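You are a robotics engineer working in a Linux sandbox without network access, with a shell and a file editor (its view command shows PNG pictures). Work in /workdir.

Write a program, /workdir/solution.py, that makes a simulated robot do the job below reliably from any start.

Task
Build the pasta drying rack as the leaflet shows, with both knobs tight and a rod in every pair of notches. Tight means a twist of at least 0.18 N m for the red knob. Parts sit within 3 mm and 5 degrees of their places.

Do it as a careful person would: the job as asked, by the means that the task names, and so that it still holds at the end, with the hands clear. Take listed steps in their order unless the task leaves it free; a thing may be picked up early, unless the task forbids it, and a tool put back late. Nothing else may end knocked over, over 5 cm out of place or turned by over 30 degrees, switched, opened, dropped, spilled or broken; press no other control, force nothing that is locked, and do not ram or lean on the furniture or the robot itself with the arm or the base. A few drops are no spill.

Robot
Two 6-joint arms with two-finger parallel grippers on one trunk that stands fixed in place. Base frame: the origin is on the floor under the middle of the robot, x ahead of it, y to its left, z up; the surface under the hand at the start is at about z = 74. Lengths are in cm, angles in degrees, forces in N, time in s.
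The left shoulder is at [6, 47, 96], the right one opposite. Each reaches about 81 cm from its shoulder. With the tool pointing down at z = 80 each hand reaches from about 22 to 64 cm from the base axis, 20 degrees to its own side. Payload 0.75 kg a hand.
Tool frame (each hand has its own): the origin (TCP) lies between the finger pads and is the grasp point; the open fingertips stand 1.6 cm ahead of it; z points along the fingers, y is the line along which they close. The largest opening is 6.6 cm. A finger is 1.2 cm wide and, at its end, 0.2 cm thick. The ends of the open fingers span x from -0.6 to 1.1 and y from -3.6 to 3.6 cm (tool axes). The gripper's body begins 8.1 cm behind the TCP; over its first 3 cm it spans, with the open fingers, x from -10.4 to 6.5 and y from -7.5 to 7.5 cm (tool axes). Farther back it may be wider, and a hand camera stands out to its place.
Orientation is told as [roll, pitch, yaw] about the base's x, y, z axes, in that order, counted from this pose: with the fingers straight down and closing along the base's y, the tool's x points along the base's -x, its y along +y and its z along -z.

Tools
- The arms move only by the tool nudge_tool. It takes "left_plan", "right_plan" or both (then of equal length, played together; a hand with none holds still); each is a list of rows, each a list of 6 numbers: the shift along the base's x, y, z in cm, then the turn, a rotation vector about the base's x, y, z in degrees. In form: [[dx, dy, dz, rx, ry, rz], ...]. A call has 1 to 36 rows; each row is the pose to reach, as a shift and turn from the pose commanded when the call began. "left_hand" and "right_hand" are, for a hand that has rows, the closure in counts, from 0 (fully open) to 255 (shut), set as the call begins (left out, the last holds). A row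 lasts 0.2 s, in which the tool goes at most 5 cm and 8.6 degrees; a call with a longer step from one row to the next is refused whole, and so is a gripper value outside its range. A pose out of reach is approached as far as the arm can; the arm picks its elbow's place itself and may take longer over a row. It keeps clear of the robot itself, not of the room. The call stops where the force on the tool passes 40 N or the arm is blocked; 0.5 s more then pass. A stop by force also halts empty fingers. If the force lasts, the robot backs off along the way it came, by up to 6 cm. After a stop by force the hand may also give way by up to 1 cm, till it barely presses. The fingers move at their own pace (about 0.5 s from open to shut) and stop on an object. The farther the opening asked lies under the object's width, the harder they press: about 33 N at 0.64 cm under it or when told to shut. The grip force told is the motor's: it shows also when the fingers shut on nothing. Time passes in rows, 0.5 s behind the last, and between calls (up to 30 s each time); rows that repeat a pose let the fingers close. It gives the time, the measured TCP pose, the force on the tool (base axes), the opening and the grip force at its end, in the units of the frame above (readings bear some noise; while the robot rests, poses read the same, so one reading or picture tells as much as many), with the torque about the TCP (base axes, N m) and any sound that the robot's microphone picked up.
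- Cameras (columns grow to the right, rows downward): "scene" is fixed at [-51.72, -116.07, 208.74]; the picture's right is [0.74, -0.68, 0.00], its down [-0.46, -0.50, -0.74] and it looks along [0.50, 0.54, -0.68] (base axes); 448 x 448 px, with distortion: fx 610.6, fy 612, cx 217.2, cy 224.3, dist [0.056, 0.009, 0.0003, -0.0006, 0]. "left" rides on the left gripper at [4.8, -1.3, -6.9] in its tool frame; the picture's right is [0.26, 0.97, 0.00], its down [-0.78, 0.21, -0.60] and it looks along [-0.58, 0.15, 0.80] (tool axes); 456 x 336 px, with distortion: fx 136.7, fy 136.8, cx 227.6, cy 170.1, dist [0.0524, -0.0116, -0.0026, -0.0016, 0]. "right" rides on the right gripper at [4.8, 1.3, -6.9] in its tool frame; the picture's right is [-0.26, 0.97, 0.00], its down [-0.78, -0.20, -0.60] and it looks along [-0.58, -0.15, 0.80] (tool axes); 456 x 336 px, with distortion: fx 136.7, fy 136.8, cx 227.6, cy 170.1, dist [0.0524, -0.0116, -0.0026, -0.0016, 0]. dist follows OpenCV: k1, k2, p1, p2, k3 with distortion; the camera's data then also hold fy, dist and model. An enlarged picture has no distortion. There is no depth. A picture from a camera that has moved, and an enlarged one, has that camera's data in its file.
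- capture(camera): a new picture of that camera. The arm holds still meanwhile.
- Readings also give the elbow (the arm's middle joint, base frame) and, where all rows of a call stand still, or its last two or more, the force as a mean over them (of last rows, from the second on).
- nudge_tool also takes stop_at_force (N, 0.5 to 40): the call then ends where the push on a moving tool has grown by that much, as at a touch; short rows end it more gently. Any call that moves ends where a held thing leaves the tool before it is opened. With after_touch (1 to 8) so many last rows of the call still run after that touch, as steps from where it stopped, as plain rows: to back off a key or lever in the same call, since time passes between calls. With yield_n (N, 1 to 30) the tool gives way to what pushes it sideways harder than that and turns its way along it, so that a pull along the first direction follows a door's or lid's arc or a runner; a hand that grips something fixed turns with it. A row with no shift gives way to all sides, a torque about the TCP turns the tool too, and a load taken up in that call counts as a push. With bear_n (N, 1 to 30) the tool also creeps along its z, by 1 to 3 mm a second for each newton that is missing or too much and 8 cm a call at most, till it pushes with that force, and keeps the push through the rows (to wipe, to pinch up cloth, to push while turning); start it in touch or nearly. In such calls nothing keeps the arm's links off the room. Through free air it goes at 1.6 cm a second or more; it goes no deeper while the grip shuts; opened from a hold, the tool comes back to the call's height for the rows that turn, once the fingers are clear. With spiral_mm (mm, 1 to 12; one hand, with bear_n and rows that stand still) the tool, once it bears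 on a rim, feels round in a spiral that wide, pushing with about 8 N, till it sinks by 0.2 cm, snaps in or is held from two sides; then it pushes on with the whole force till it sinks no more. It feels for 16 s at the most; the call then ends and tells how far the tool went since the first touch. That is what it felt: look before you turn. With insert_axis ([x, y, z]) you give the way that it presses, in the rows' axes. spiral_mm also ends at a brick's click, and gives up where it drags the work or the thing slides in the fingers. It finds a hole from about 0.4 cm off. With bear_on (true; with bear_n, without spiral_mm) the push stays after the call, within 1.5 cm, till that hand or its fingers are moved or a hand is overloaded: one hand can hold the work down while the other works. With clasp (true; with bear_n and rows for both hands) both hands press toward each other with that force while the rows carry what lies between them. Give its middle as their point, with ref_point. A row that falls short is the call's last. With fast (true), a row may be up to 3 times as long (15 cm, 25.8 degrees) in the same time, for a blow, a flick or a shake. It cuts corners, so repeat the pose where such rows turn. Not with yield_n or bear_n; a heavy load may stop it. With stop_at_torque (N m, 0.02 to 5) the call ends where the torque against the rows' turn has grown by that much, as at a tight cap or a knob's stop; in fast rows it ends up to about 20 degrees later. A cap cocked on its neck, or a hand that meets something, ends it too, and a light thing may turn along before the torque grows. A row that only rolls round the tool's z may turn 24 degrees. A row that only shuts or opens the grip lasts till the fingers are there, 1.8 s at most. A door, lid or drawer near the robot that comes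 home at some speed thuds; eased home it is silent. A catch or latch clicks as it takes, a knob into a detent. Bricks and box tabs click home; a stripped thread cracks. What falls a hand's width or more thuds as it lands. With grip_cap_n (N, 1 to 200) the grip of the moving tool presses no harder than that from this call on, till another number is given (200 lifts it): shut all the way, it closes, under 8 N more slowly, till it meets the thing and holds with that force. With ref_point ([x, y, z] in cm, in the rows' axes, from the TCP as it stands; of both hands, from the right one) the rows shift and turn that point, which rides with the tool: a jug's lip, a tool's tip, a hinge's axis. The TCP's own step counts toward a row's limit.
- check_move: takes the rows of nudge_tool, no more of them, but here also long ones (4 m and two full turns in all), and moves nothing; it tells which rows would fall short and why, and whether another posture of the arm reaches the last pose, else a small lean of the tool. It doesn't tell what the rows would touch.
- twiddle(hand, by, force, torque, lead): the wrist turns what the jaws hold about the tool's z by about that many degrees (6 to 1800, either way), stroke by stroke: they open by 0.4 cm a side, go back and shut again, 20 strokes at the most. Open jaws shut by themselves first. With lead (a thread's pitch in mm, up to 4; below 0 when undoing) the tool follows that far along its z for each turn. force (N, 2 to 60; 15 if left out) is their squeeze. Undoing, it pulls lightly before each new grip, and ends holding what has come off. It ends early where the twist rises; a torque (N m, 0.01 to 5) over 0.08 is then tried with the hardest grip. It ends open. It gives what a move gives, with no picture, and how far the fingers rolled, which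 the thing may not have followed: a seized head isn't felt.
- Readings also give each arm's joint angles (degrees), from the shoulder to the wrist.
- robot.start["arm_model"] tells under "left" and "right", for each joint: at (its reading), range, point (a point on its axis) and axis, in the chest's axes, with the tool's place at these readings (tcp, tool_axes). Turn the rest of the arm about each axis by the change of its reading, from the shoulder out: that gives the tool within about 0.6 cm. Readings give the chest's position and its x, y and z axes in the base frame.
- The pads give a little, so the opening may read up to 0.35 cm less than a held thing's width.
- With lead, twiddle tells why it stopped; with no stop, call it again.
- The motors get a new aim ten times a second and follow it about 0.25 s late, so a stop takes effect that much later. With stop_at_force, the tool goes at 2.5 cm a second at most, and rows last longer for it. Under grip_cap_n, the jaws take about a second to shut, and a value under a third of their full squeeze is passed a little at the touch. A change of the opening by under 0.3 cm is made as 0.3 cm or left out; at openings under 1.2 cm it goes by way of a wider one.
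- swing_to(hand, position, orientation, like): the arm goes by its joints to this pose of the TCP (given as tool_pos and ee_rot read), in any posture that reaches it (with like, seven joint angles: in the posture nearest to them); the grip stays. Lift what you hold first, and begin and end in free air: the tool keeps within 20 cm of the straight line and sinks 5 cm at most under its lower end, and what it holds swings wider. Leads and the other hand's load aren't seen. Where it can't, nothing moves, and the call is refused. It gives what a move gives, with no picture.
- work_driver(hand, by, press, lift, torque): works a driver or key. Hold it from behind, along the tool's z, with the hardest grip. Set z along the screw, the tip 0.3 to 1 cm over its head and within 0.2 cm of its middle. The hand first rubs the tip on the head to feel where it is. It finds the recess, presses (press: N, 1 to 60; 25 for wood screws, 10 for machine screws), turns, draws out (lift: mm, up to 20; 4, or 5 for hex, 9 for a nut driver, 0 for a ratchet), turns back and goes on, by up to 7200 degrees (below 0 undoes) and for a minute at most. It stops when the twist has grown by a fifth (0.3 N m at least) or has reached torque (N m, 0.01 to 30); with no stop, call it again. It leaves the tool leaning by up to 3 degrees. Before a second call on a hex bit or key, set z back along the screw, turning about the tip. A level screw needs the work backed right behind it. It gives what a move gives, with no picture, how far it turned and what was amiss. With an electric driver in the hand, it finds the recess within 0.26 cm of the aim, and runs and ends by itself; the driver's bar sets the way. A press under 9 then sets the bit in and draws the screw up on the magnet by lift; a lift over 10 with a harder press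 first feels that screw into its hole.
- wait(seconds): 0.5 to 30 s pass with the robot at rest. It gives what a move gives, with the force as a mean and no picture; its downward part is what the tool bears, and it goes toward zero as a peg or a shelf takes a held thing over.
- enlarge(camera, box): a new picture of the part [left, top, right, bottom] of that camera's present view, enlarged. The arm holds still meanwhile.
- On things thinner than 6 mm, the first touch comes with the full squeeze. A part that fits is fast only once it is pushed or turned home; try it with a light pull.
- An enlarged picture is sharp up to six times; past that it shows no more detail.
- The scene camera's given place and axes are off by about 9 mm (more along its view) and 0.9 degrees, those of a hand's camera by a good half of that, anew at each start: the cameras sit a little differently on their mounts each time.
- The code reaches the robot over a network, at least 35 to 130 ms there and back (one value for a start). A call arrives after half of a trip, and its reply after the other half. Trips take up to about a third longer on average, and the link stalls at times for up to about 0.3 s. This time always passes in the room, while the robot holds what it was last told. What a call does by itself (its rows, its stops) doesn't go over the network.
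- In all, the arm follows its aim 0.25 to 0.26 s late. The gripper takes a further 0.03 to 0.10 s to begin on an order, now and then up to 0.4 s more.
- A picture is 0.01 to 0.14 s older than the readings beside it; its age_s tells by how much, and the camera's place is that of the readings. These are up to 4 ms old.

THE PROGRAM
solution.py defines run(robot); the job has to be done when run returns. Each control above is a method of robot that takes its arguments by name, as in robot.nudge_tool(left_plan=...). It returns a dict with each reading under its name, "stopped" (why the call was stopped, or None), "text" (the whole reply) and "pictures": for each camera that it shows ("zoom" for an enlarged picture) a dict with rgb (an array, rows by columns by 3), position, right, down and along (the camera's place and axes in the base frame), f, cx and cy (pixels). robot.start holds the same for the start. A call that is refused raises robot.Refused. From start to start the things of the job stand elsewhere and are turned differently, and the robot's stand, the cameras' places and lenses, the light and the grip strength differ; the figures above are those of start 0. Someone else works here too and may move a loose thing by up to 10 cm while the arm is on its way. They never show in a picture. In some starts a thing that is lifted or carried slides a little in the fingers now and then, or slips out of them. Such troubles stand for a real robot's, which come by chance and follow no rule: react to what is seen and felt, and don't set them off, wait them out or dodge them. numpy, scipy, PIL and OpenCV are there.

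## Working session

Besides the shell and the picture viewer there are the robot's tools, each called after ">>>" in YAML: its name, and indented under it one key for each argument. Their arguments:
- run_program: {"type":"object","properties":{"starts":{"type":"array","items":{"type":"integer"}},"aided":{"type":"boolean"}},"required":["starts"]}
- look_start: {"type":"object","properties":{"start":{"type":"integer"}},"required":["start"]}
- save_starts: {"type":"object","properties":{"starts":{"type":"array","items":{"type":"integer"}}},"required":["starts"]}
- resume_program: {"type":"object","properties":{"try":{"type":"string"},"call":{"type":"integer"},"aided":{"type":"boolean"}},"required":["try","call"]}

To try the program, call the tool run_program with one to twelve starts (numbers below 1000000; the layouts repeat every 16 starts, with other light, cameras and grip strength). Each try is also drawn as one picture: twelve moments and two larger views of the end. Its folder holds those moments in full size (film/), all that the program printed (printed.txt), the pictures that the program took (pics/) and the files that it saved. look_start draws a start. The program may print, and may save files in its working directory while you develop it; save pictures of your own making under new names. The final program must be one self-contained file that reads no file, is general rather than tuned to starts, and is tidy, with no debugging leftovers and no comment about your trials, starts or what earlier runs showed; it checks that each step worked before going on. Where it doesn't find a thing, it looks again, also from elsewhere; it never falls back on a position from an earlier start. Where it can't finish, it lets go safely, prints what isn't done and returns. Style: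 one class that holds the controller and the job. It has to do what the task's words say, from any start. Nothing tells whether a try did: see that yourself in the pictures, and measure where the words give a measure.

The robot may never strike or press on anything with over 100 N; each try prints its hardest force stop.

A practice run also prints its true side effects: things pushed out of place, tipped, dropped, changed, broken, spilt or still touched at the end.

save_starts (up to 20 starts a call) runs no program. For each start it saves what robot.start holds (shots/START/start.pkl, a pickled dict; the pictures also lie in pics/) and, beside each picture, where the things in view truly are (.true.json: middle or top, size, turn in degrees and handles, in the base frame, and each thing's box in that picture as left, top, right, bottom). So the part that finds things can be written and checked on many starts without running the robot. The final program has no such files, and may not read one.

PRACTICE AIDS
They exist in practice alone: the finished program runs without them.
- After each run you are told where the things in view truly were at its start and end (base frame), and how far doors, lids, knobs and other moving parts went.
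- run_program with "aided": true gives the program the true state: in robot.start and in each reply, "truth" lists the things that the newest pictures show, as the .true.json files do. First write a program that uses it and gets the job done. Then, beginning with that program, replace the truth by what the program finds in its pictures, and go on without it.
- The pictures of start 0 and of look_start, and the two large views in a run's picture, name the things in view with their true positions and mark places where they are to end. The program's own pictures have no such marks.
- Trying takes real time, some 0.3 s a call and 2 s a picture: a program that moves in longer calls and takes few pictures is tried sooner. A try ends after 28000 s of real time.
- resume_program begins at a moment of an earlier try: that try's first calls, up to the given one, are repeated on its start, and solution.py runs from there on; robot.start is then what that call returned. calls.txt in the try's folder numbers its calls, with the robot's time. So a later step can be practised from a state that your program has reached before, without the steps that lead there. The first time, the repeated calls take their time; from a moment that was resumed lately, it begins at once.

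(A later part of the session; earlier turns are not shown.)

```bash
cd /workdir; cat src/b_init.py src/b_models.py src/c_vision.py src/e_state.py
```

```text
class RackBuilder:
    """Finds the parts, plans and drives both arms, and does the job."""

    def __init__(self, robot):
        self.robot = robot
        self.random = np.random.default_rng(1)
        self.shapes = self.part_shapes()
        self.grasps = self.part_grasps()
        self.things, self.cov = [], np.zeros((0, 0))
        self.right, self.left = self.arms = [self.add(name, "arm") for name in HANDS]
        for arm in self.arms:
            arm.bias, arm.lag, arm.load = np.zeros(6), np.zeros(6), None
            self.cov[arm.slot, arm.slot] = np.diag(np.radians([0.7, 0.3, 0.3, 2.2, 2.2, 2.2]) ** 2)
        self.note(robot.start)
        for arm in self.arms:
            picture = robot.start["pictures"][arm.name]
            axes = Rotation.from_matrix(np.column_stack([picture[key] for key in ("right", "down", "along")]))
            place = to_pose(np.r_[picture["position"], axes.as_rotvec()])
            tints = self.tints(picture["rgb"][20:170, 100:356])
            arm.green = arm.usual_green = np.median(tints[tints[:, 0] < np.percentile(tints[:, 0], 40)], 0)
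            arm.lens = SimpleNamespace(focal=picture["f"], centre=np.array([picture["cx"], picture["cy"]]))
            arm.camera = self.add(f"{arm.name} camera", "camera")
            self.put(arm.camera, arm, invert(self.where(arm)) @ place, 0.4, 0.6)
        self.parts = [self.add(f"{kind} {i + 1}", kind) for kind, count in PART_COUNTS.items() for i in range(count)]
        self.base = self.parts[0]
        self.seats = self.rack_seats()
        self.table, self.to_leaflet, self.to_rest = None, np.full(MAP_X.shape, 99.0), np.full(MAP_X.shape, 99.0)
        self.reserved = np.zeros(MAP_X.shape, bool)
        self.stalls = 0

    # ------------------------------------------------------------------ models of the parts

    @staticmethod
    def block(x, y, z, material, top=None, drawn=True):
        """A box, or with `top` (x and y at the second z) a tapered one. A lone number means +-."""
        x, y, z, top_x, top_y = [(-v, v) if np.isscalar(v) else v for v in (x, y, z, *(top or (x, y)))]
        corners = [[[(a, b, c) for a in xs] for b in ys] for xs, ys, c in ((x, y, z[0]), (top_x, top_y, z[1]))]
        return np.array(corners, float), material, drawn

    @staticmethod
    def shape(blocks=(), profile=(), material=None):
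        """Bounding planes and edge points of blocks, with a round piece whose profile gives radii along z."""
        normals, offsets, points, steps = [], [], [np.zeros((0, 3))], [np.zeros((0, 3))]
        for corners, _, drawn in blocks:
            for axis in range(3):
                faces = np.moveaxis(corners, axis, 0)
                for face in faces:
                    normal = np.cross(face[1, 1] - face[0, 0], face[1, 0] - face[0, 1])
                    normal *= np.sign(normal @ (face.mean((0, 1)) - corners.mean((0, 1, 2)))) / np.linalg.norm(normal)
                    normals.append(normal)
                    offsets.append(normal @ face[0, 0])
                for start, end in zip(faces[0].reshape(4, 3), faces[1].reshape(4, 3)):
                    count = int(np.linalg.norm(end - start) / 0.15)
                    if drawn and count > 1:
                        points.append(start + (end - start) * np.arange(1, count)[:, None] / count)
                        steps.append(np.tile((end - start) / count, (count - 1, 1)))
        extent = np.vstack([corners.reshape(-1, 3) for corners, _, _ in blocks] + [[(-r, -r, z), (r, r, z)] for z, r in profile])
        return SimpleNamespace(normals=np.array(normals), offsets=np.array(offsets), profile=profile, material=material,
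                               materials=np.array([b[1] for b in blocks]), points=np.vstack(points),
                               steps=np.vstack(steps), low=extent.min(0), high=extent.max(0))

    def part_shapes(self):
        block = self.block
        inner, outer, board, rail = SOCKET_X - SOCKET_HALF, SOCKET_X + SOCKET_HALF, (0, BASE_TOP), (BASE_TOP, 3.05)
        base = [block(inner, 6.5, board, PINE)]
        walls = [0.83, *np.add.outer(NOTCHES, (-NOTCH_HALF, NOTCH_HALF)).ravel(), 12.9]
        bearer = []
        for s in (-1, 1):
            base += [block((s * outer, s * 14), 6.5, board, PINE),
                     block((inner, outer), (s * SOCKET_HALF, s * 6.5), board, PINE),
                     block((-inner, -outer), (s * SOCKET_HALF, s * 6.5), board, PINE),
                     block((s * inner, s * outer), SOCKET_HALF, (0, 0.5), PINE, drawn=False),
                     block((s * 9.15, s * 9.75), 3.5, rail, WALNUT), block(7, (s * 5.15, s * 5.75), rail, WALNUT)]
            bearer += [block(walls[0], (s * walls[0], s * 1.3), (0, BEARER_TOP), WALNUT)]
            bearer += [block((s * walls[0], s * walls[-1]), 1.3, (0, NOTCH_FLOOR), WALNUT)]
            for a, b in s * np.reshape(walls, (-1, 2)):
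                ridge = (a + 0.15 * s * (abs(a) > 1), b - 0.15 * s * (abs(b) < 12))
                bearer += [block((a, b), 1.3, (NOTCH_FLOOR, 1.55), WALNUT),
                           block((a, b), 1.3, (1.55, BEARER_TOP), WALNUT, top=(ridge, 1.3))]
        head = POST_LENGTH + HEAD_TENON
        upright = [block(1.29, 1.29, (0, POST_LENGTH), PINE), block(1, 1, (0, 0.2 - FOOT_TENON), PINE),
                   block(1, 1, (0.2 - FOOT_TENON, -FOOT_TENON), PINE, top=(0.85, 0.85)),
                   block(0.8, 0.8, (POST_LENGTH, head - 0.2), PINE),
                   block(0.8, 0.8, (head - 0.2, head), PINE, top=(0.65, 0.65))]
        tray = [block(9.02, 4.45, (1.779, 1.78), STEEL), block(8.45, 5.02, (1.779, 1.78), STEEL),
                block(8.9, 4.9, (1.777, 1.778), STEEL, drawn=False), block(8.9, 4.9, (0, 1.77), ANY, drawn=False)]
        bead = [(13.4, ROD_RADIUS), (13.7, BEAD_RADIUS), (14.2, BEAD_RADIUS), (14.6, 0.35)]
        return {"base": self.shape(base), "tray": self.shape(tray), "bearer": self.shape(bearer),
                "upright": self.shape(upright, [(head, 0.29), (POST_LENGTH + BEARER_TOP + STUD, 0.29)], STEEL),
                "knob": self.shape((), [(0, 1.36), (0.6, 1.515), (1.74, 1.515), (2.2, 1.11)], RED),
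                "rod": self.shape((), [(-z, r) for z, r in bead[::-1]] + bead, PINE)}

    def finger_shape(self, opening):
        """Both fingers as tapered blocks, from sections of (z, x span, y span beyond the opening)."""
        sections = [(1.46, (-0.2, 0.79), (0, 0.16)), (-2.0, (-1.47, 1.44), (0.34, 1.73)),
                    (-3.4, (-2.1, 1.8), (0.4, 2.4)), (-5.0, (-3.2, 2.7), (0.5, 2.7)), (-8.0, (-3.2, 2.7), (0.5, 2.7))]
        return self.shape([self.block(x0, s * (opening / 2 + np.array(y0)), (z0, z1), BLACK, drawn=z0 > 0,
                                      top=(x1, s * (opening / 2 + np.array(y1))))
                           for (z0, x0, y0), (z1, x1, y1) in zip(sections, sections[1:]) for s in (-1, 1)])
    # ------------------------------------------------------------------ fitting models to pictures

    @staticmethod
    def project(view, points):
        return points[..., :2] / np.maximum(points[..., 2:], 0.3) * view.focal + view.centre

    @staticmethod
    def rays(view, pixels):
        return np.c_[(pixels - view.centre) / view.focal, np.ones(len(pixels))]

    @staticmethod
    def tints(image):
        """For a sample of pixels: the logarithms of red and of blue over green, and the brightness."""
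        colours = cv2.blur(image.astype(np.float32), (3, 3))[::3, ::3].reshape(-1, 3) + 4
        return np.c_[np.log(colours[:, [0, 2]] / colours[:, [1]]), colours.mean(1)]

    @staticmethod
    def likeness(colours, green):
        """How much colours look like each material, given the table's colour in this camera."""
        colours = np.maximum(colours, 0) + 4
        glare = ramp(colours, 220, 258)  # highlights wash the colour out
        u = np.log(colours[..., 0] / colours[..., 1]) - green[0] - 0.27 + 0.14 * glare[..., 0]
        v = np.log(colours[..., 2] / colours[..., 1]) - green[1] - 0.15 - 0.08 * glare[..., 1]
        light = np.log(colours.sum(-1) / 3 / green[2])
        redness = u + 0.55 * v
        red = ramp(u + v, 0.17, 0.3)
        grey = ramp(np.abs(u), 0.16, 0.09) * ramp(v, -0.2, -0.12)
        black = grey * ramp(light, -0.3, -0.55)
        pine = ramp(u, -0.04, 0.04) * ramp(v, -0.09, -0.17) * ramp(redness, 0.1, 0.02)
        walnut = ramp(u, 0.02, 0.1) * ramp(redness, -0.02, 0.06) * ramp(light, 0.35, 0.1)
        walnut = np.maximum(walnut, ramp(light, -0.65, -0.9) * ramp(u, -0.2, -0.08)) * (1 - red)
        return np.stack([pine, walnut, red, grey * ramp(light, -0.6, -0.3), black, np.ones_like(u),
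                         ramp(u, -0.06, -0.16)], -1)

    @staticmethod
    def cast(things, rays):
        """Depth, material and face normal of what each camera ray meets first."""
        depth, material, normal = np.full(len(rays), 1e3), np.full(len(rays), ANY), np.zeros((len(rays), 3))

        def note(index, distance, hit, stuff, face):
            hit = hit & (distance > 0) & (distance < depth[index])
            depth[index[hit]] = distance[hit]
            material[index[hit]] = np.broadcast_to(stuff, hit.shape)[hit]
            normal[index[hit]] = np.broadcast_to(face, hit.shape + (3,))[hit]

        for shape, pose in things:
            origin, way = -pose[:3, 3] @ pose[:3, :3], rays @ pose[:3, :3] + 1e-9
            a, b = (shape.low - origin) / way, (shape.high - origin) / way
            index = np.flatnonzero(np.maximum(np.minimum(a, b).max(1), 0) < np.maximum(a, b).min(1))
            way = way[index]
            if not len(index):
                continue
            if len(shape.materials):
                slope = (way @ shape.normals.T).reshape(len(way), -1, 6)
                reach = (shape.offsets - shape.normals @ origin).reshape(-1, 6) / slope
                entries = np.where(slope < 0, reach, -1e9)
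                entry = entries.max(2)
                entry[(entry > np.where(slope > 0, reach, 1e9).min(2)) | (entry < 0)] = 1e4
                rows, first = np.arange(len(way)), entry.argmin(1)
                face = shape.normals[6 * first + entries[rows, first].argmax(1)] @ pose[:3, :3].T
                note(index, entry[rows, first], True, shape.materials[first], face)
            for (z0, r0), (z1, r1) in zip(shape.profile, shape.profile[1:]):
                taper = (r1 - r0) / (z1 - z0)
                radius, growth = r0 + taper * (origin[2] - z0), taper * way[:, 2]
                square, along = (way[:, :2] ** 2).sum(1) - growth ** 2, way[:, :2] @ origin[:2] - radius * growth
                chord = along ** 2 - square * (origin[:2] @ origin[:2] - radius ** 2)
                entry = (-along - np.sqrt(np.maximum(chord, 0))) / square
                z = origin[2] + entry * way[:, 2]
                note(index, entry, (chord > 0) & (z > z0) & (z < z1), shape.material, -taper * pose[:3, 2])
            for (z, radius), side in zip([*shape.profile[:1], *shape.profile[-1:]], (-2, 2)):
                entry = (z - origin[2]) / way[:, 2]
                hit = np.linalg.norm(origin[:2] + entry[:, None] * way[:, :2], axis=1) < radius
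                note(index, entry, hit, shape.material, side * pose[:3, 2])
        return depth, material, normal

    @staticmethod
    def outline(shape, pose):
        """Points on a shape's edges and on the contours of its round pieces, with their tangents."""
        eye = -pose[:3, 3] @ pose[:3, :3]
        curves = []
        for z, radius in shape.profile:
            angle = np.arange(0, 2 * np.pi, 0.1 / radius)
            curves.append(np.c_[radius * np.cos(angle), radius * np.sin(angle), np.full(len(angle), z)])
        for (z0, r0), (z1, r1) in zip(shape.profile, shape.profile[1:]):
            z, taper = np.arange(z0 + 0.04, z1, 0.09), (r1 - r0) / (z1 - z0)
            grazing = (r0 + taper * (eye[2] - z0)) / np.hypot(*eye[:2])
            for side in (-1, 1) if abs(grazing) < 1 else ():
                angle = np.arctan2(eye[1], eye[0]) + side * np.arccos(grazing)
                curves.append(np.c_[np.outer(r0 + taper * (z - z0), (np.cos(angle), np.sin(angle))), z])
        curves = [curve for curve in curves if len(curve) > 2]
        return (np.vstack([shape.points] + curves),
                np.vstack([shape.steps] + [np.gradient(curve, axis=0) for curve in curves]))

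    def visible_edges(self, view, shape, pose, others):
        """Evenly spread edge points that should show in the picture, and the materials beside them."""
        points, steps = self.outline(shape, pose)
        seen = carry(pose, points)
        pixels = self.project(view, seen)
        tangent = self.project(view, carry(pose, points + steps)) - pixels
        length = np.linalg.norm(tangent, axis=1)
        keep = np.flatnonzero((seen[:, 2] > 1.5) & (pixels > 3).all(1) & (pixels < view.size - 4).all(1)
                              & (length * seen[:, 2] > 0.015 * view.focal))
        spacing = np.clip(length[keep].sum() / 900, 2.5, 7)
        keep = keep[np.diff(np.cumsum(length[keep]) // spacing, prepend=-1) > 0]
        pixels, tangent, distance = pixels[keep], tangent[keep] / length[keep, None], seen[keep, 2]
        normal = tangent[:, ::-1] * (-1, 1)
        probes = np.vstack([pixels + side * normal for side in (-0.1, 0.1, -2.0, 2.0)])
        depth, material, face = [a.reshape((4, len(keep)) + a.shape[1:])
                                 for a in self.cast([(shape, pose)] + others, self.rays(view, probes))]

        def bends(i, j):
            return np.abs(face[i] - face[j]).sum(1) > 0.5

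        border = material[0] != material[1]
        crease = (bends(0, 1) | (np.abs(depth[0] - depth[1]) > 0.3)) & ~bends(0, 2) & ~bends(1, 3)
        good = ((np.abs(depth[:2].min(0) - distance) < 0.15 + 0.012 * distance) & (border | crease)
                & (material[0] == material[2]) & (material[1] == material[3]))
        if BLACK not in shape.materials:
            good &= (material != BLACK).all(0)
        return SimpleNamespace(index=keep[good], points=points[keep[good]], pixels=pixels[good], normal=normal[good],
                               tangent=tangent[good], sides=material[:2, good], border=border[good],
                               outward=(np.sign(depth[3] - depth[2]) * border * view.focal / distance)[good])

    def match_edges(self, view, edges, reach):
        """Adds to each edge point its likeliest places along its normal, within `reach` pixels."""
        offsets = np.arange(-reach - 3, reach + 3.01, 0.5)
        line = edges.pixels[:, None] + offsets[:, None] * edges.normal[:, None]
        colours = sum(cv2.remap(view.image, (line + side * edges.tangent[:, None]).astype(np.float32), None,
                                cv2.INTER_LINEAR, borderMode=cv2.BORDER_REPLICATE) for side in (-1.2, 0, 1.2)) / 3
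        like, rows = self.likeness(colours, view.green), np.arange(len(line))
        before, after = like[rows, :, edges.sides[0]], like[rows, :, edges.sides[1]]
        before, after = [np.where((side == ANY)[:, None], 1 - 0.85 * other, own)
                         for side, own, other in zip(edges.sides, (before, after), (after, before))]
        agreement = (0.5 * (before[:, :-12] + before[:, 2:-10]) + 0.03) * (0.5 * (after[:, 12:] + after[:, 10:-2]) + 0.03)
        slope = np.linalg.norm(colours[:, 2:] - colours[:, :-2], axis=2)
        left, peak, right = slope[:, 4:-6], slope[:, 5:-5], slope[:, 6:-4]
        strength = np.where(edges.border[:, None], peak ** 2 / (peak ** 2 + 30), 0.5 * peak ** 2 / (peak ** 2 + 120))
        score = strength * agreement * ((peak >= left) & (peak > right))
        best = rows[:, None], np.argsort(-score, 1)[:, :4]
        fine = np.clip(0.25 * (left - right)[best] / np.minimum((left + right - 2 * peak)[best], -1e-6), -0.5, 0.5)
        edges.found = (edges.pixels * edges.normal).sum(1)[:, None] + offsets[6:-6][best[1]] + fine
        edges.score = score[best]

    def edge_errors(self, view, edges, pose, sigma):
        """Pixel error, weight and derivative by the part's own twist, for each edge point."""
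        seen = carry(pose, edges.points)
        misses = edges.found - (self.project(view, seen) * edges.normal).sum(1)[:, None]
        shares = edges.score * np.exp(-0.5 * (misses / sigma) ** 2)
        shares /= shares.sum(1, keepdims=True) + 0.15
        weight = shares.sum(1)
        slope = np.c_[edges.normal, -(edges.normal * seen[:, :2]).sum(1) / seen[:, 2]]
        slope = slope * view.focal / seen[:, 2:] @ pose[:3, :3]
        return (shares * misses).sum(1) / (weight + 1e-9), weight, np.c_[slope, np.cross(edges.points, slope)]

    def fit(self, view, shape, guess, spread, others):
        """Fits a shape whose pose in the camera is `guess` with covariance `spread`; None if out of sight."""
        pose, stiffness, reach = guess, np.linalg.inv(spread), None
        while True:
            edges = self.visible_edges(view, shape, pose, others)
            if edges.border.sum() < 10:
                return None
            if reach is None:
                self.match_edges(view, edges, 3)
                slope = self.edge_errors(view, edges, pose, 1)[2]
                reach = int(np.clip(2.5 * np.sqrt(np.percentile((slope @ spread * slope).sum(1), 80)), 5, 40))
            self.match_edges(view, edges, reach)
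            for sigma in np.geomspace(max(0.6 * reach, 1), max(0.2 * reach, 0.7), 6):
                error, weight, slope = self.edge_errors(view, edges, pose, sigma)
                pull = slope.T * weight / (2 * sigma) ** 2
                back = stiffness @ to_twist(invert(pose) @ guess)
                pose = pose @ to_pose(np.linalg.solve(pull @ slope + stiffness, pull @ error + back))
            if reach <= 3:
                break
            reach = max(3, int(reach / 2.2))
        error, weight, slope = self.edge_errors(view, edges, pose, 0.8)
        pull = slope.T * weight / 1.2 ** 2
        swell = edges.outward * weight / 1.2 ** 2  # the whole outline may look a hair thicker or thinner
        pull -= np.outer(slope.T @ swell, swell) / (swell @ edges.outward + (0.012 + 0.0007 * guess[2, 3]) ** -2)
        rim = slope[edges.border]
        weakest = eigvalsh(rim.T * weight[edges.border] @ rim + stiffness, rim.T @ rim + 2 * stiffness)[0]
        return SimpleNamespace(pose=pose, information=pull @ slope, gradient=pull @ error, edges=edges, weight=weight,
                               count=len(rim), quality=float(weight[edges.border].mean()), weakest=weakest)

    # ------------------------------------------------------------------ what is known: the Kalman filter

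    def add(self, name, kind):
        """A thing with six unknowns: an arm's joint offsets, or else its pose on its parent."""
        size = len(self.cov)
        self.cov = np.pad(self.cov, (0, 6))
        self.things.append(SimpleNamespace(name=name, kind=kind, shape=self.shapes.get(kind), parent=None, pose=np.eye(4),
                                           slot=slice(size, size + 6), seat=None, lost=kind in self.shapes, fallen=False, spot=None))
        return self.things[-1]

    def where(self, thing, view=None):
        """Pose in the base frame, now or when a picture was taken."""
        if thing is None:
            return np.eye(4)
        if thing.kind == "arm":
            return self.forward(thing.name, (view.joints[thing.name] if view else thing.joints) + thing.bias)
        return self.where(thing.parent, view) @ thing.pose

    def middle(self, part):
        return carry(self.where(part), (part.shape.low + part.shape.high)[None] / 2)[0]

    def relation(self, thing, frame, view=None):
        """Pose of a thing in another's frame, and its derivative by all unknowns."""
        pose, slope = self.where(thing, view), np.zeros((6, len(self.cov)))
        for link, sign in ((thing, 1), (frame, -1)):
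            while link:
                if link.kind == "arm":
                    joints = (view.joints[link.name] if view else link.joints) + link.bias
                    slope[:, link.slot] += sign * self.joint_twists(link.name, joints, pose)
                else:
                    slope[:, link.slot] += sign * adjoint(invert(pose) @ self.where(link, view))
                link = link.parent
        return invert(self.where(frame, view)) @ pose, slope

    def loosen(self, thing, shifts, degrees, frame=None):
        """Allows for a thing having moved, along and about the axes of a frame (or the base's, at its middle)."""
        pose = self.where(thing)
        if frame is None:
            frame = shift(*self.middle(thing)) if thing.shape else pose
        lever = adjoint(invert(pose) @ frame)
        self.cov[thing.slot, thing.slot] += lever @ variance(shifts, degrees) @ lever.T

    def put(self, thing, parent, pose, shifts, degrees):
        """Forgets what was known of a thing's pose and starts from a new one."""
        thing.parent, thing.pose, thing.lost = parent, pose, False
        self.cov[thing.slot] = self.cov[:, thing.slot] = 0
        self.loosen(thing, shifts, degrees, self.where(parent) if thing.shape and parent in self.arms else None)

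    def attach(self, thing, parent):
        """From now on the thing rides on another parent; None is the table."""
        change = np.eye(len(self.cov))
        thing.pose, change[thing.slot] = self.relation(thing, parent)
        thing.parent, self.cov = parent, change @ self.cov @ change.T

    def correct(self, thing, frame, seen, information, gradient=0, view=None):
        """Iterated Kalman update from a measured pose of a thing in another's frame."""
        applied = np.zeros(len(self.cov))
        for _ in range(2):
            pose, slope = self.relation(thing, frame, view)
            spread = self.cov @ slope.T
            gain = spread @ np.linalg.inv(np.eye(6) + information @ slope @ spread)
            step = gain @ (information @ (to_twist(invert(pose) @ seen) + slope @ applied) + gradient) - applied
            applied += step
            for each in self.things:
                if each.kind == "arm":
                    each.bias = each.bias + step[each.slot]
                else:
                    each.pose = each.pose @ to_pose(step[each.slot])
        self.cov = self.cov - gain @ information @ spread.T
        self.cov = (self.cov + self.cov.T) / 2

    # ------------------------------------------------------------------ looking

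    def photograph(self, arm, points=None):
        """An enlarged picture of the given points, or else of all that lies ahead of the fingers."""
        low, high = np.array([78, 0]), np.array([378, 220])
        if points is not None:
            pixels = self.project(arm.lens, carry(invert(self.where(arm.camera)), points))
            low, high = np.clip([pixels.min(0) - 8, pixels.max(0) + 8], 0, PICTURE)
        size = np.clip(((high - low) / PICTURE).max(), 1 / 5, 1) * PICTURE
        corner = np.clip((low + high - size) / 2, 0, PICTURE - size)
        picture = self.call("enlarge", camera=arm.name, box=[int(v) for v in (*corner, *(corner + size))])["pictures"]["zoom"]
        image = cv2.GaussianBlur(picture["rgb"].astype(np.float32), (0, 0), 0.6)
        tints = self.tints(image)
        tints = tints[np.abs(tints - arm.usual_green)[:, :2].max(1) < 0.1]
        if len(tints) > 2000:
            arm.green = np.median(tints, 0)
        return SimpleNamespace(arm=arm, image=image, green=arm.green, focal=picture["f"], size=np.array(image.shape[1::-1]),
                               centre=np.array([picture["cx"], picture["cy"]]),
                               joints={each.name: each.joints for each in self.arms})

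    def scene(self, view, things):
        """Shapes of things with their poses in a picture's camera."""
        back = invert(self.where(view.arm.camera, view))
        return [(thing.shape, back @ self.where(thing, view)) for thing in things if thing.shape and not thing.lost]

    def sight(self, view, thing):
        """Fits a thing in a picture near where it is expected; None if it doesn't show there."""
        guess, slope = self.relation(thing, view.arm.camera, view)
        own = adjoint(shift(*(thing.shape.low + thing.shape.high) / 2))
        noise = own @ variance(0.012, 0.08) @ own.T
        if view.arm not in (thing, thing.parent):
            lever = adjoint(invert(guess) @ invert(view.arm.camera.pose))
            noise += lever @ variance(0.025, 0.08) @ lever.T
        others = self.scene(view, [each for each in self.things if each is not thing])
        fit = self.fit(view, thing.shape, guess, slope @ self.cov @ slope.T + 4 * noise, others)
        if fit:
            damping = np.linalg.inv(np.eye(6) + fit.information @ noise)
            fit.information, fit.gradient = damping @ fit.information, damping @ fit.gradient
        return fit

    def measure(self, view, thing):
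        """Updates a thing's pose from a picture. Tells whether it was there, or None if it was out of sight."""
        return self.accept(view, thing, self.sight(view, thing))

    def accept(self, view, thing, fit):
        if fit and fit.quality > 0.42:
            self.correct(thing, view.arm.camera, fit.pose, fit.information, fit.gradient, view)
        return fit and fit.quality > 0.42

    def follow(self, view, moves):
        """Measures things that may have moved by about so much, or now and then by much more. `moves` are for `loosen`."""
        known, best = self.cov, None
        for scale in (1, 5, 15):
            self.cov = known.copy()
            for thing, shifts, degrees, frame in moves:
                self.loosen(thing, np.multiply(shifts, scale), np.multiply(degrees, scale), frame)
            fits = [self.sight(view, move[0]) for move in moves]
            ratings = [fit.quality + 0.5 * min(fit.weakest, 0.5) for fit in fits if fit]
            rating = sum(ratings) - 0.05 * np.log(scale) * len(ratings) ** 0.5
            if best is None or rating > best[0]:
                best = rating, fits, self.cov
            if min(ratings, default=1) > 0.92:
                break
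        self.cov = best[2]
        return [self.accept(view, moves[0][0], best[1][0])] + [self.measure(view, move[0]) for move in moves[1:]]

    def track(self, view, thing, shifts, degrees, frame=None):
        return self.follow(view, [(thing, shifts, degrees, frame)])[0]
```

```bash
cd /workdir; cat src/f_motion.py src/h_survey.py
```

```text
    # ------------------------------------------------------------------ driving the arms

    def call(self, tool, **arguments):
        reply = getattr(self.robot, tool)(**arguments)
        if "time" in reply:
            self.note(reply)
        return reply

    def note(self, reply):
        """Takes in the readings; the coarse joint angles are refined by the tool's pose."""
        weights = np.diag([100, 100, 100, 700, 700, 700.0]) ** 2
        for arm in self.arms:
            rotation = Rotation.from_euler("xyz", reply[f"{arm.name}_ee_rot"], degrees=True).as_rotvec()
            pose = to_pose(np.r_[reply[f"{arm.name}_tool_pos"], rotation]) @ TOOL_DOWN
            joints = np.radians(np.delete(reply[f"{arm.name}_joint angles"], 2)) * JOINT_SIGNS[arm.name]
            slope = self.joint_twists(arm.name, joints, pose)
            miss = to_twist(invert(self.forward(arm.name, joints)) @ pose)
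            arm.joints = joints + np.linalg.solve(slope.T @ weights @ slope + 1e6 * np.eye(6), slope.T @ weights @ miss)
            arm.opening, arm.twist = reply[f"{arm.name}_opening"], -pose[:3, 2] @ reply[f"{arm.name}_moment"]
            arm.shape, arm.gripping = self.finger_shape(arm.opening), reply[f"{arm.name}_grip_force"] > 5

    def give(self, arm, joints, point, force):
        """How far the aim of the soft joints must lead for the tool to push with a force at one of its points."""
        frame = shift(*carry(self.forward(arm.name, joints), np.array([point]))[0])
        return self.joint_twists(arm.name, joints, frame)[:3].T @ force / JOINT_STIFFNESS

    def sag(self, arm, joints):
        return self.give(arm, joints, (0, 0, -12), (0, 0, 10)) * (0, 1.08, 0.8, 0, 0, 0)

    def swing(self, arm, aim):
        """Goes to joint aims by the joints. Unlike rows this is absolute, and can pass a straight wrist."""
        pose = self.forward(arm.name, aim) @ TOOL_DOWN
        try:
            reply = self.call("swing_to", hand=arm.name, position=pose[:3, 3].tolist(),
                              orientation=Rotation.from_matrix(pose[:3, :3]).as_euler("xyz", degrees=True).tolist(),
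                              like=np.insert(np.degrees(aim) * JOINT_SIGNS[arm.name], 2, 0).tolist())
        except self.robot.Refused:
            return False
        arm.aim = arm.joints if reply["stopped"] else aim
        return not reply["stopped"]

    def anchor(self, arm):
        """Makes the motors' aim known again, where the arm stands."""
        arm.aim, arm.lag, arm.trim = arm.joints + self.sag(arm, arm.joints), np.zeros(6), np.zeros(6)
        self.swing(arm, arm.aim.clip(*JOINT_LIMITS))

    def send(self, arm, aims, **options):
        """Sends joint aims as rows. Tells whether all were played."""
        poses = [self.forward(arm.name, arm.aim)]
        for before, aim in zip([arm.aim, *aims], aims):
            step = gap(poses[-1], self.forward(arm.name, aim))
            limit = 8.2 if np.abs(aim - before)[:5].any() else 23.5
            count = int(max(np.linalg.norm(step[:3]) / 4.7, np.degrees(np.linalg.norm(step[3:])) / limit)) + 1
            poses += list(self.forward(arm.name, np.linspace(before, aim, count + 1)[1:]))
        for first in range(0, len(poses) - 1, 36):
            rows = np.array([gap(poses[first], pose) for pose in poses[first + 1:first + 37]])
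            rows[:, 3:] = np.degrees(rows[:, 3:])
            reply = self.call("nudge_tool", **{f"{arm.name}_plan": rows.round(4).tolist()}, **options)
            if reply["stopped"] or "out of reach" in reply["text"]:
                self.anchor(arm)
                return False
        arm.aim = aims[-1]
        return True

    def play(self, arm, aims, **options):
        """Plays joint aims, and minds the loads. Tells whether all were played."""
        bends = np.array([arm.aim, *aims])[:, 4]
        straight = np.flatnonzero((np.abs(bends[1:]) < 0.2) | (bends[1:] * bends[:-1] < 0))
        if len(straight) and np.abs(bends - bends[0]).max() > 0.2:
            first, last = straight[0], straight[np.argmax(np.diff(straight, append=999) > 1)] + 1
            last = min(last, len(aims) - 1)
            done = (self.send(arm, aims[:first] or [arm.aim], **options)
                    and (self.swing(arm, aims[last]) or self.send(arm, aims[first:last + 1]))
                    and (last + 1 == len(aims) or self.play(arm, aims[last + 1:])))
        else:
            done = self.send(arm, aims, **options)
        for each in self.arms:
            if each.load and each.opening < 0.1:
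                self.drop(each)
        return done

    def drop(self, arm):
        """Notes that a hand has lost its load."""
        part, arm.load = arm.load, None
        self.attach(part, None)
        part.lost = part.fallen = True
        raise RuntimeError(f"{part.name} slipped out of the {arm.name} hand")

    def drive(self, arm, path, pace=1.0, free=True, **options):
        """Follows true joint waypoints, leading each joint by its sag and stiction. `free` means out of touch."""
        path = np.vstack([arm.joints, np.array(path) - arm.bias])
        path = np.where(np.ptp(path, axis=0) < SMALLEST_STEP, arm.joints, path)
        path = np.vstack([path[:1]] + [np.linspace(a, b, 4)[1:] for a, b in zip(path, path[1:])])
        poses = self.forward(arm.name, path)
        effort = np.r_[0, np.cumsum(np.max([np.linalg.norm(np.diff(poses[:, :3, 3], axis=0), axis=1) / 4.2,
                                            np.linalg.norm(np.diff(poses[:, :3, :3], axis=0), axis=(1, 2)) / 0.19,
                                            np.abs(np.diff(path, axis=0)).max(1) / 0.17], 0) / pace + 1e-9)]
        steps = np.ones(int(effort[-1] + 1.6))
        steps[-1] = 0.4
        marks = np.cumsum(steps) / steps.sum() * effort[-1]
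        aims, before, arm.lag = [], arm.joints, np.zeros(6)
        for joints in np.column_stack([np.interp(marks, effort, column) for column in path.T]):
            arm.lag = np.where(np.abs(joints - before) > 0.0003, np.sign(joints - before) * JOINT_STICTION, arm.lag)
            aims.append(joints + self.sag(arm, joints) + arm.lag + arm.trim)
            before = joints
        arrived = self.play(arm, aims, **options)
        if arrived and free:
            arm.trim = np.clip(arm.trim + before - arm.joints, -0.035, 0.035)
        walk = np.abs(np.diff(path, axis=0)).sum(0).clip(0, 1)
        self.cov[arm.slot, arm.slot] += np.diag(walk * np.radians(0.03) ** 2)
        return arrived

    def glide(self, arm, goal, pace=0.5, **options):
        """Moves the tool along a straight line to a true pose."""
        start, path = self.where(arm), [arm.joints + arm.bias]
        step = gap(start, goal)
        for share in np.linspace(0, 1, 2 + int(np.linalg.norm(step[:3]) / 1.5 + 6 * np.linalg.norm(step[3:])))[1:]:
            pose, joints = advance(start, share * step), path[-1]
            for _ in range(3):
                slope = self.joint_twists(arm.name, joints, pose) * [[1], [1], [1], [15], [15], [15]]
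                miss = to_twist(invert(self.forward(arm.name, joints)) @ pose) * [1, 1, 1, 15, 15, 15]
                joints = joints + np.linalg.solve(slope.T @ slope + 2 * np.eye(6), slope.T @ miss)
            path.append(joints)
        return self.drive(arm, path[1:], pace, **options)

    def raise_by(self, arm, height, pace=0.5, **options):
        return self.glide(arm, shift(z=height) @ self.where(arm), pace, **options)

    def settle(self, arm, goal, point=FINGERTIP, tolerance=(0.08, 0.08, 0.25), degrees=0.7, tries=4):
        """Brings a point of the tool within tolerance of where a goal pose puts it; by the wrist alone if that will do."""
        lever, tolerance = shift(*point), np.r_[tolerance, np.full(3, np.radians(degrees))]
        for attempt in range(tries + 1):
            joints, now = arm.joints + arm.bias, self.where(arm) @ lever
            miss = gap(now, goal @ lever) / tolerance
            if np.abs(miss).max() < 1 or attempt == tries:
                return np.abs(miss).max() < 1
            slope = self.joint_twists(arm.name, joints, shift(*now[:3, 3]))[:, 3:] / tolerance[:, None]
            step = np.linalg.lstsq(slope, miss, rcond=0.02)[0]
            fine = np.abs(miss - slope @ step).max() < 0.9
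            if not (self.drive(arm, [joints + np.r_[0, 0, 0, step]]) if fine else self.glide(arm, goal, 0.4)):
                return False

    @staticmethod
    def resting(arm):
        """The present aim without the lead for stiction, under which the joints would creep on."""
        lag, arm.lag = arm.lag, np.zeros(6)
        return arm.aim - lag

    def roll(self, arm, degrees, pace, **options):
        """Turns the last joint to an angle, by `pace` degrees a row."""
        aim, rows = self.resting(arm), 1 + int(abs(np.degrees(arm.aim[5]) - degrees) / pace)
        return self.play(arm, list(np.linspace(aim, np.r_[aim[:5], np.radians(degrees)], rows + 1)[1:]), **options)

    @staticmethod
    def counts(opening):
        return int(np.clip(round((MAX_OPENING - opening) * 255 / MAX_OPENING), 0, 255))

    def set_fingers(self, arm, opening):
        """Opens the fingers to a width, or shuts them hard for 0."""
        self.play(arm, [self.resting(arm)], **{f"{arm.name}_hand": self.counts(opening)})

    # ------------------------------------------------------------------ finding the parts

    def top_view(self, views):
        """The table from above: how much each cell looks like each material, and which cells were seen."""
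        cells = np.stack([MAP_X, MAP_Y, np.full_like(MAP_X, TABLE_Z + 1.3)], -1)
        layers, total = np.zeros(MAP_X.shape + (7,), np.float32), np.full(MAP_X.shape, 1e-9, np.float32)
        for view in views:
            raised = [t for t in self.things if t.shape and (t.kind == "arm" or self.middle(t)[2] > TABLE_Z + 8)]
            rows, columns = np.mgrid[:view.size[1]:4, :view.size[0]:4]
            depth = self.cast(self.scene(view, raised), self.rays(view, np.c_[columns.ravel(), rows.ravel()]))[0]
            clear = cv2.erode((depth > 500).reshape(rows.shape).astype(np.float32), np.ones((5, 5)), borderValue=0)
            camera = self.where(view.arm.camera, view)
            pixels = self.project(view, carry(invert(camera), cells)).astype(np.float32)
            sight = cells - camera[:3, 3]
            weight = cv2.remap(clear, pixels / 4, None, cv2.INTER_LINEAR) * (sight[..., 2] ** 2 / (sight ** 2).sum(-1)) ** 6
            seen = weight > 1e-5
            colours = cv2.remap(view.image, pixels, None, cv2.INTER_LINEAR)[seen]
            layers[seen] += weight[seen, None] * self.likeness(colours, view.green)
            total[seen] += weight[seen]
        return layers / total[..., None]

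    @staticmethod
    def distances(mask):
        """How far each map cell lies from a mask."""
        return cv2.distanceTransform((~mask).astype(np.uint8), cv2.DIST_L2, 5) * CELL

    def grown(self, mask, distance):
        """A map mask grown by a distance, or shrunk by a negative one."""
        return self.distances(~mask) > -distance if distance < 0 else self.distances(mask) <= distance

    def covered(self, parts, margin):
        """The map cells that lie under parts."""
        return self.under([(part.kind, self.where(part)) for part in parts], margin)

    def under(self, hulls, margin):
        mask = np.zeros(MAP_X.shape, bool)
        for kind, pose in hulls:
            middle = carry(pose, np.mean(HULLS[kind][:2], 0)[None])[0]
            cells = np.stack([MAP_X, MAP_Y, np.full_like(MAP_X, middle[2])], -1)
            near = np.hypot(MAP_X - middle[0], MAP_Y - middle[1]) < 17 + margin
            mask[near] |= self.to_hull(kind, pose, cells[near]) <= margin
        return mask

    def map_table(self, layers):
        """Maps the table top and the leaflet that stands on it."""
        green = self.grown(self.grown(layers[..., GREEN] > 0.6, -1), 1)
        labels, sizes = cv2.connectedComponentsWithStats(self.grown(green, 1.5).astype(np.uint8))[1:3]
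        outline = cv2.convexHull(cv2.findNonZero((green & (labels == 1 + sizes[1:, 4].argmax())).astype(np.uint8)))
        table = cv2.fillConvexPoly(np.zeros(MAP_X.shape, np.uint8), outline, 1).astype(bool)
        foreign = cv2.blur(layers[..., GREEN], (9, 9)) < 0.3
        leaflet = self.grown(self.grown(foreign & (MAP_X > 45) & self.grown(table, 3), -8), 9.5)
        self.table, self.to_leaflet = table & ~leaflet, self.distances(leaflet)

    def map_rest(self, layers):
        """Maps the walnut rest that the rods lie on."""
        found = [part for part in self.parts if not part.lost and part.parent not in self.arms]
        known = self.covered([part for part in found if part.kind != "rod"], 1.5)
        near = self.covered([part for part in found if part.kind == "rod" and not part.seat], 7) | (self.to_rest < 1)
        rest = (layers[..., WALNUT] > 0.5) & self.grown(self.table, -2) & near & ~known
        self.to_rest = self.distances(self.grown(self.grown(rest, 1.2), -1.2))

    @staticmethod
    def spots(layer, half_length, half_width):
        """Yields the poses at which a rectangle stands out in a map layer, best first."""
        size = int((half_length + 2.5) / CELL)
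        x, y = np.mgrid[-size:size + 1, -size:size + 1] * CELL
        angles = np.radians(np.arange(0, 180, 2.5 if half_width < 1 else 5 if half_length > half_width else 180))
        scores = []
        for angle in angles:
            edge = np.maximum(np.abs(x * np.cos(angle) + y * np.sin(angle)) - half_length,
                              np.abs(y * np.cos(angle) - x * np.sin(angle)) - half_width)
            inside, ring = ramp(edge, 0.15, -0.15), ramp(edge, 0.15, 0.5) * ramp(edge, 1.6, 1.3)
            scores.append(cv2.filter2D(layer, -1, inside / inside.sum() - 0.8 * ring / ring.sum(), borderType=cv2.BORDER_CONSTANT))
        angle, score = angles[np.argmax(scores, 0)], np.max(scores, 0)
        while score.max() > 0.22:
            cell = np.unravel_index(score.argmax(), score.shape)
            pose = shift(MAP_X[cell], MAP_Y[cell], TABLE_Z) @ turn("z", angle[cell])
            yield pose
            along, across = np.abs(np.stack([MAP_X - MAP_X[cell], MAP_Y - MAP_Y[cell]], -1) @ pose[:2, :2]).transpose(2, 0, 1)
            score[(along < half_length + 2) & (across < half_width + 1.2)] = 0

    def recognise(self, part, poses, views, shifts, degrees, parent=None):
        """Takes the one of several poses that fits the pictures best. Tells whether any fits."""
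        ratings = []
        for pose in poses:
            self.put(part, parent, pose, shifts, degrees)
            ratings.append(self.rating(part, views))
        self.put(part, parent, poses[int(np.argmax(ratings))], shifts, degrees)
        return max(ratings) > 0.33 and any([self.measure(view, part) for view in self.best_views(part, views)])

    def rating(self, part, views):
        """How well a part fits pictures near where it is thought to be, from 0 to about 0.7."""
        fits = [fit for fit in (self.sight(view, part) for view in self.best_views(part, views)) if fit]
        return sum((0.6 * fit.quality + 0.4 * fit.weakest) * fit.count for fit in fits) / (10 + sum(fit.count for fit in fits))

    def best_views(self, part, views):
        """The three pictures that show a part best."""
        point = self.middle(part)

        def badness(view):
            camera = self.where(view.arm.camera, view)
            pixel = self.project(view, carry(invert(camera), point[None]))[0]
            outside = (np.abs(pixel / view.size - (0.5, 0.35)) - (0.35, 0.25)).clip(0).sum()
            return np.linalg.norm(point - camera[:3, 3]) + 100 * outside
        return sorted(views, key=badness)[:3]

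    def identify(self, part, spot, views):
        """Finds out how a part lies at a spot of the table, or leaves it lost as it was."""
        pose, ways = part.pose, LYING[part.kind][3] + TUMBLED.get(part.kind, []) * part.fallen
        if part.kind == "rod" or part.fallen:
            spread = (0.7, 0.7, 0.6), (2, 2, 10) if part.kind == "knob" else 2
        else:
            spread = (1.0, 1.0, 0.01), (0.03, 0.03, 3)
        if not self.recognise(part, [spot @ way for way in ways], views, *spread):
            part.pose, part.lost = pose, True
        part.spot = spot

    def detect(self, kind, views, layers):
        """Looks for the lost parts of a kind in the top view."""
        material, half_length, half_width, _ = LYING[kind]
        missing = [part for part in self.parts if part.lost and part.kind == kind]
        if not missing:
            return
        others = [part for part in self.parts if not part.lost and self.middle(part)[2] < TABLE_Z + 8]
        layer = layers[..., material] * self.grown(self.table, -1)
        layer *= ~self.covered([part for part in others if LYING[part.kind][0] == material], 0.5)
        if kind == "bearer":
            layer *= (self.to_rest > 1) * ~self.covered([part for part in others if part.kind == "rod"], 0.5)
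        for spot in islice(self.spots(layer, half_length, half_width), len(missing) + 3):
            self.identify(missing[0], spot, views)
            missing = [part for part in missing if part.lost]
            if not missing:
                break

    def look_over(self, point, distance, yaw=0, arms=None):
        """A picture of the surroundings of a point, from a free place above it."""
        yaws, lean, back = np.mgrid[-90:91:30, 0:61:15, 0:13:4].reshape(3, -1)
        for arm in arms or self.arms:
            heading = np.degrees(np.arctan2(*(point - SHOULDER[arm.name])[1::-1]))
            poses = upright_tool(*point, heading + yaws, lean) @ shift(-3, 0, -distance - back)
            joints, cost = self.rate(arm, [poses, poses @ shift(z=3)], MAX_OPENING, self.obstacles(), True)
            if np.isfinite(cost).any():
                self.withdraw(self.other(arm))
                best = np.argmin(cost + lean / 20 + back / 4 + np.abs(yaws - yaw) / 45)
                self.travel(arm, joints[0, best], None if arm.load else MAX_OPENING)
                return self.photograph(arm)
        raise RuntimeError("no hand can look there")

    def survey(self, offset=0.0):
        """Pictures of the whole table, each arm over its own half."""
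        views = []
        for arm, ys in ((self.left, (12, 40)), (self.right, (-58, -33, -9))):
            stops = [(x, y) for i, y in enumerate(ys) for x in ((29, 44), (44, 29))[i % 2]]
            for x, y in stops if arm is self.left else stops[::-1]:
                self.go(arm, upright_tool(x - offset, y + offset, 104, lean=x - 31), None if arm.load else MAX_OPENING)
                views.append(self.photograph(arm))
                if not arm.load:
                    self.measure(views[-1], arm)
        return views

    def find_base(self, views):
        """Finds the base anew, with whatever stands on it, since a move along its edges hardly shows nearby."""
        base, layers = self.base, self.top_view(views)
        layer = (layers[..., PINE] + layers[..., STEEL] * self.seats[0].done) * self.grown(self.table, -1)
        spots = [spot @ spin("z", 180 * (spot[:2, 0] @ base.pose[:2, 0] < 0))
                 for spot in islice(self.spots(layer, *LYING["base"][1:3]), 2)]
        pose = base.pose
        if not self.recognise(base, [pose, *spots], views, (1.0, 1.0, 0.01), (0.03, 0.03, 3)):
            base.pose, base.lost = pose, True
            raise RuntimeError("the base is not in sight")

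    def take_stock(self, views):
        """Checks the loose parts against the pictures of a survey, and finds those that are lost."""
        if self.table is None:
            self.map_table(self.top_view(views))
            self.find_base(views)
            for view in views:
                self.measure(view, self.base)
            self.map_table(self.top_view(views))
        for part in self.parts[1:]:
            if not part.lost and not part.seat and part.parent not in self.arms:
                self.loosen(part, (0.1, 0.1, 0.002), (0.03, 0.03, 0.5))
                part.lost = self.rating(part, views) < 0.5
        layers = self.top_view(views)
        for kind in ("upright", "rod", "tray", "knob", "bearer"):
            self.detect(kind, views, layers)
        for part in self.parts:
            if not part.lost:
                self.keep_above_table(part)
        self.map_rest(self.top_view(views))
```

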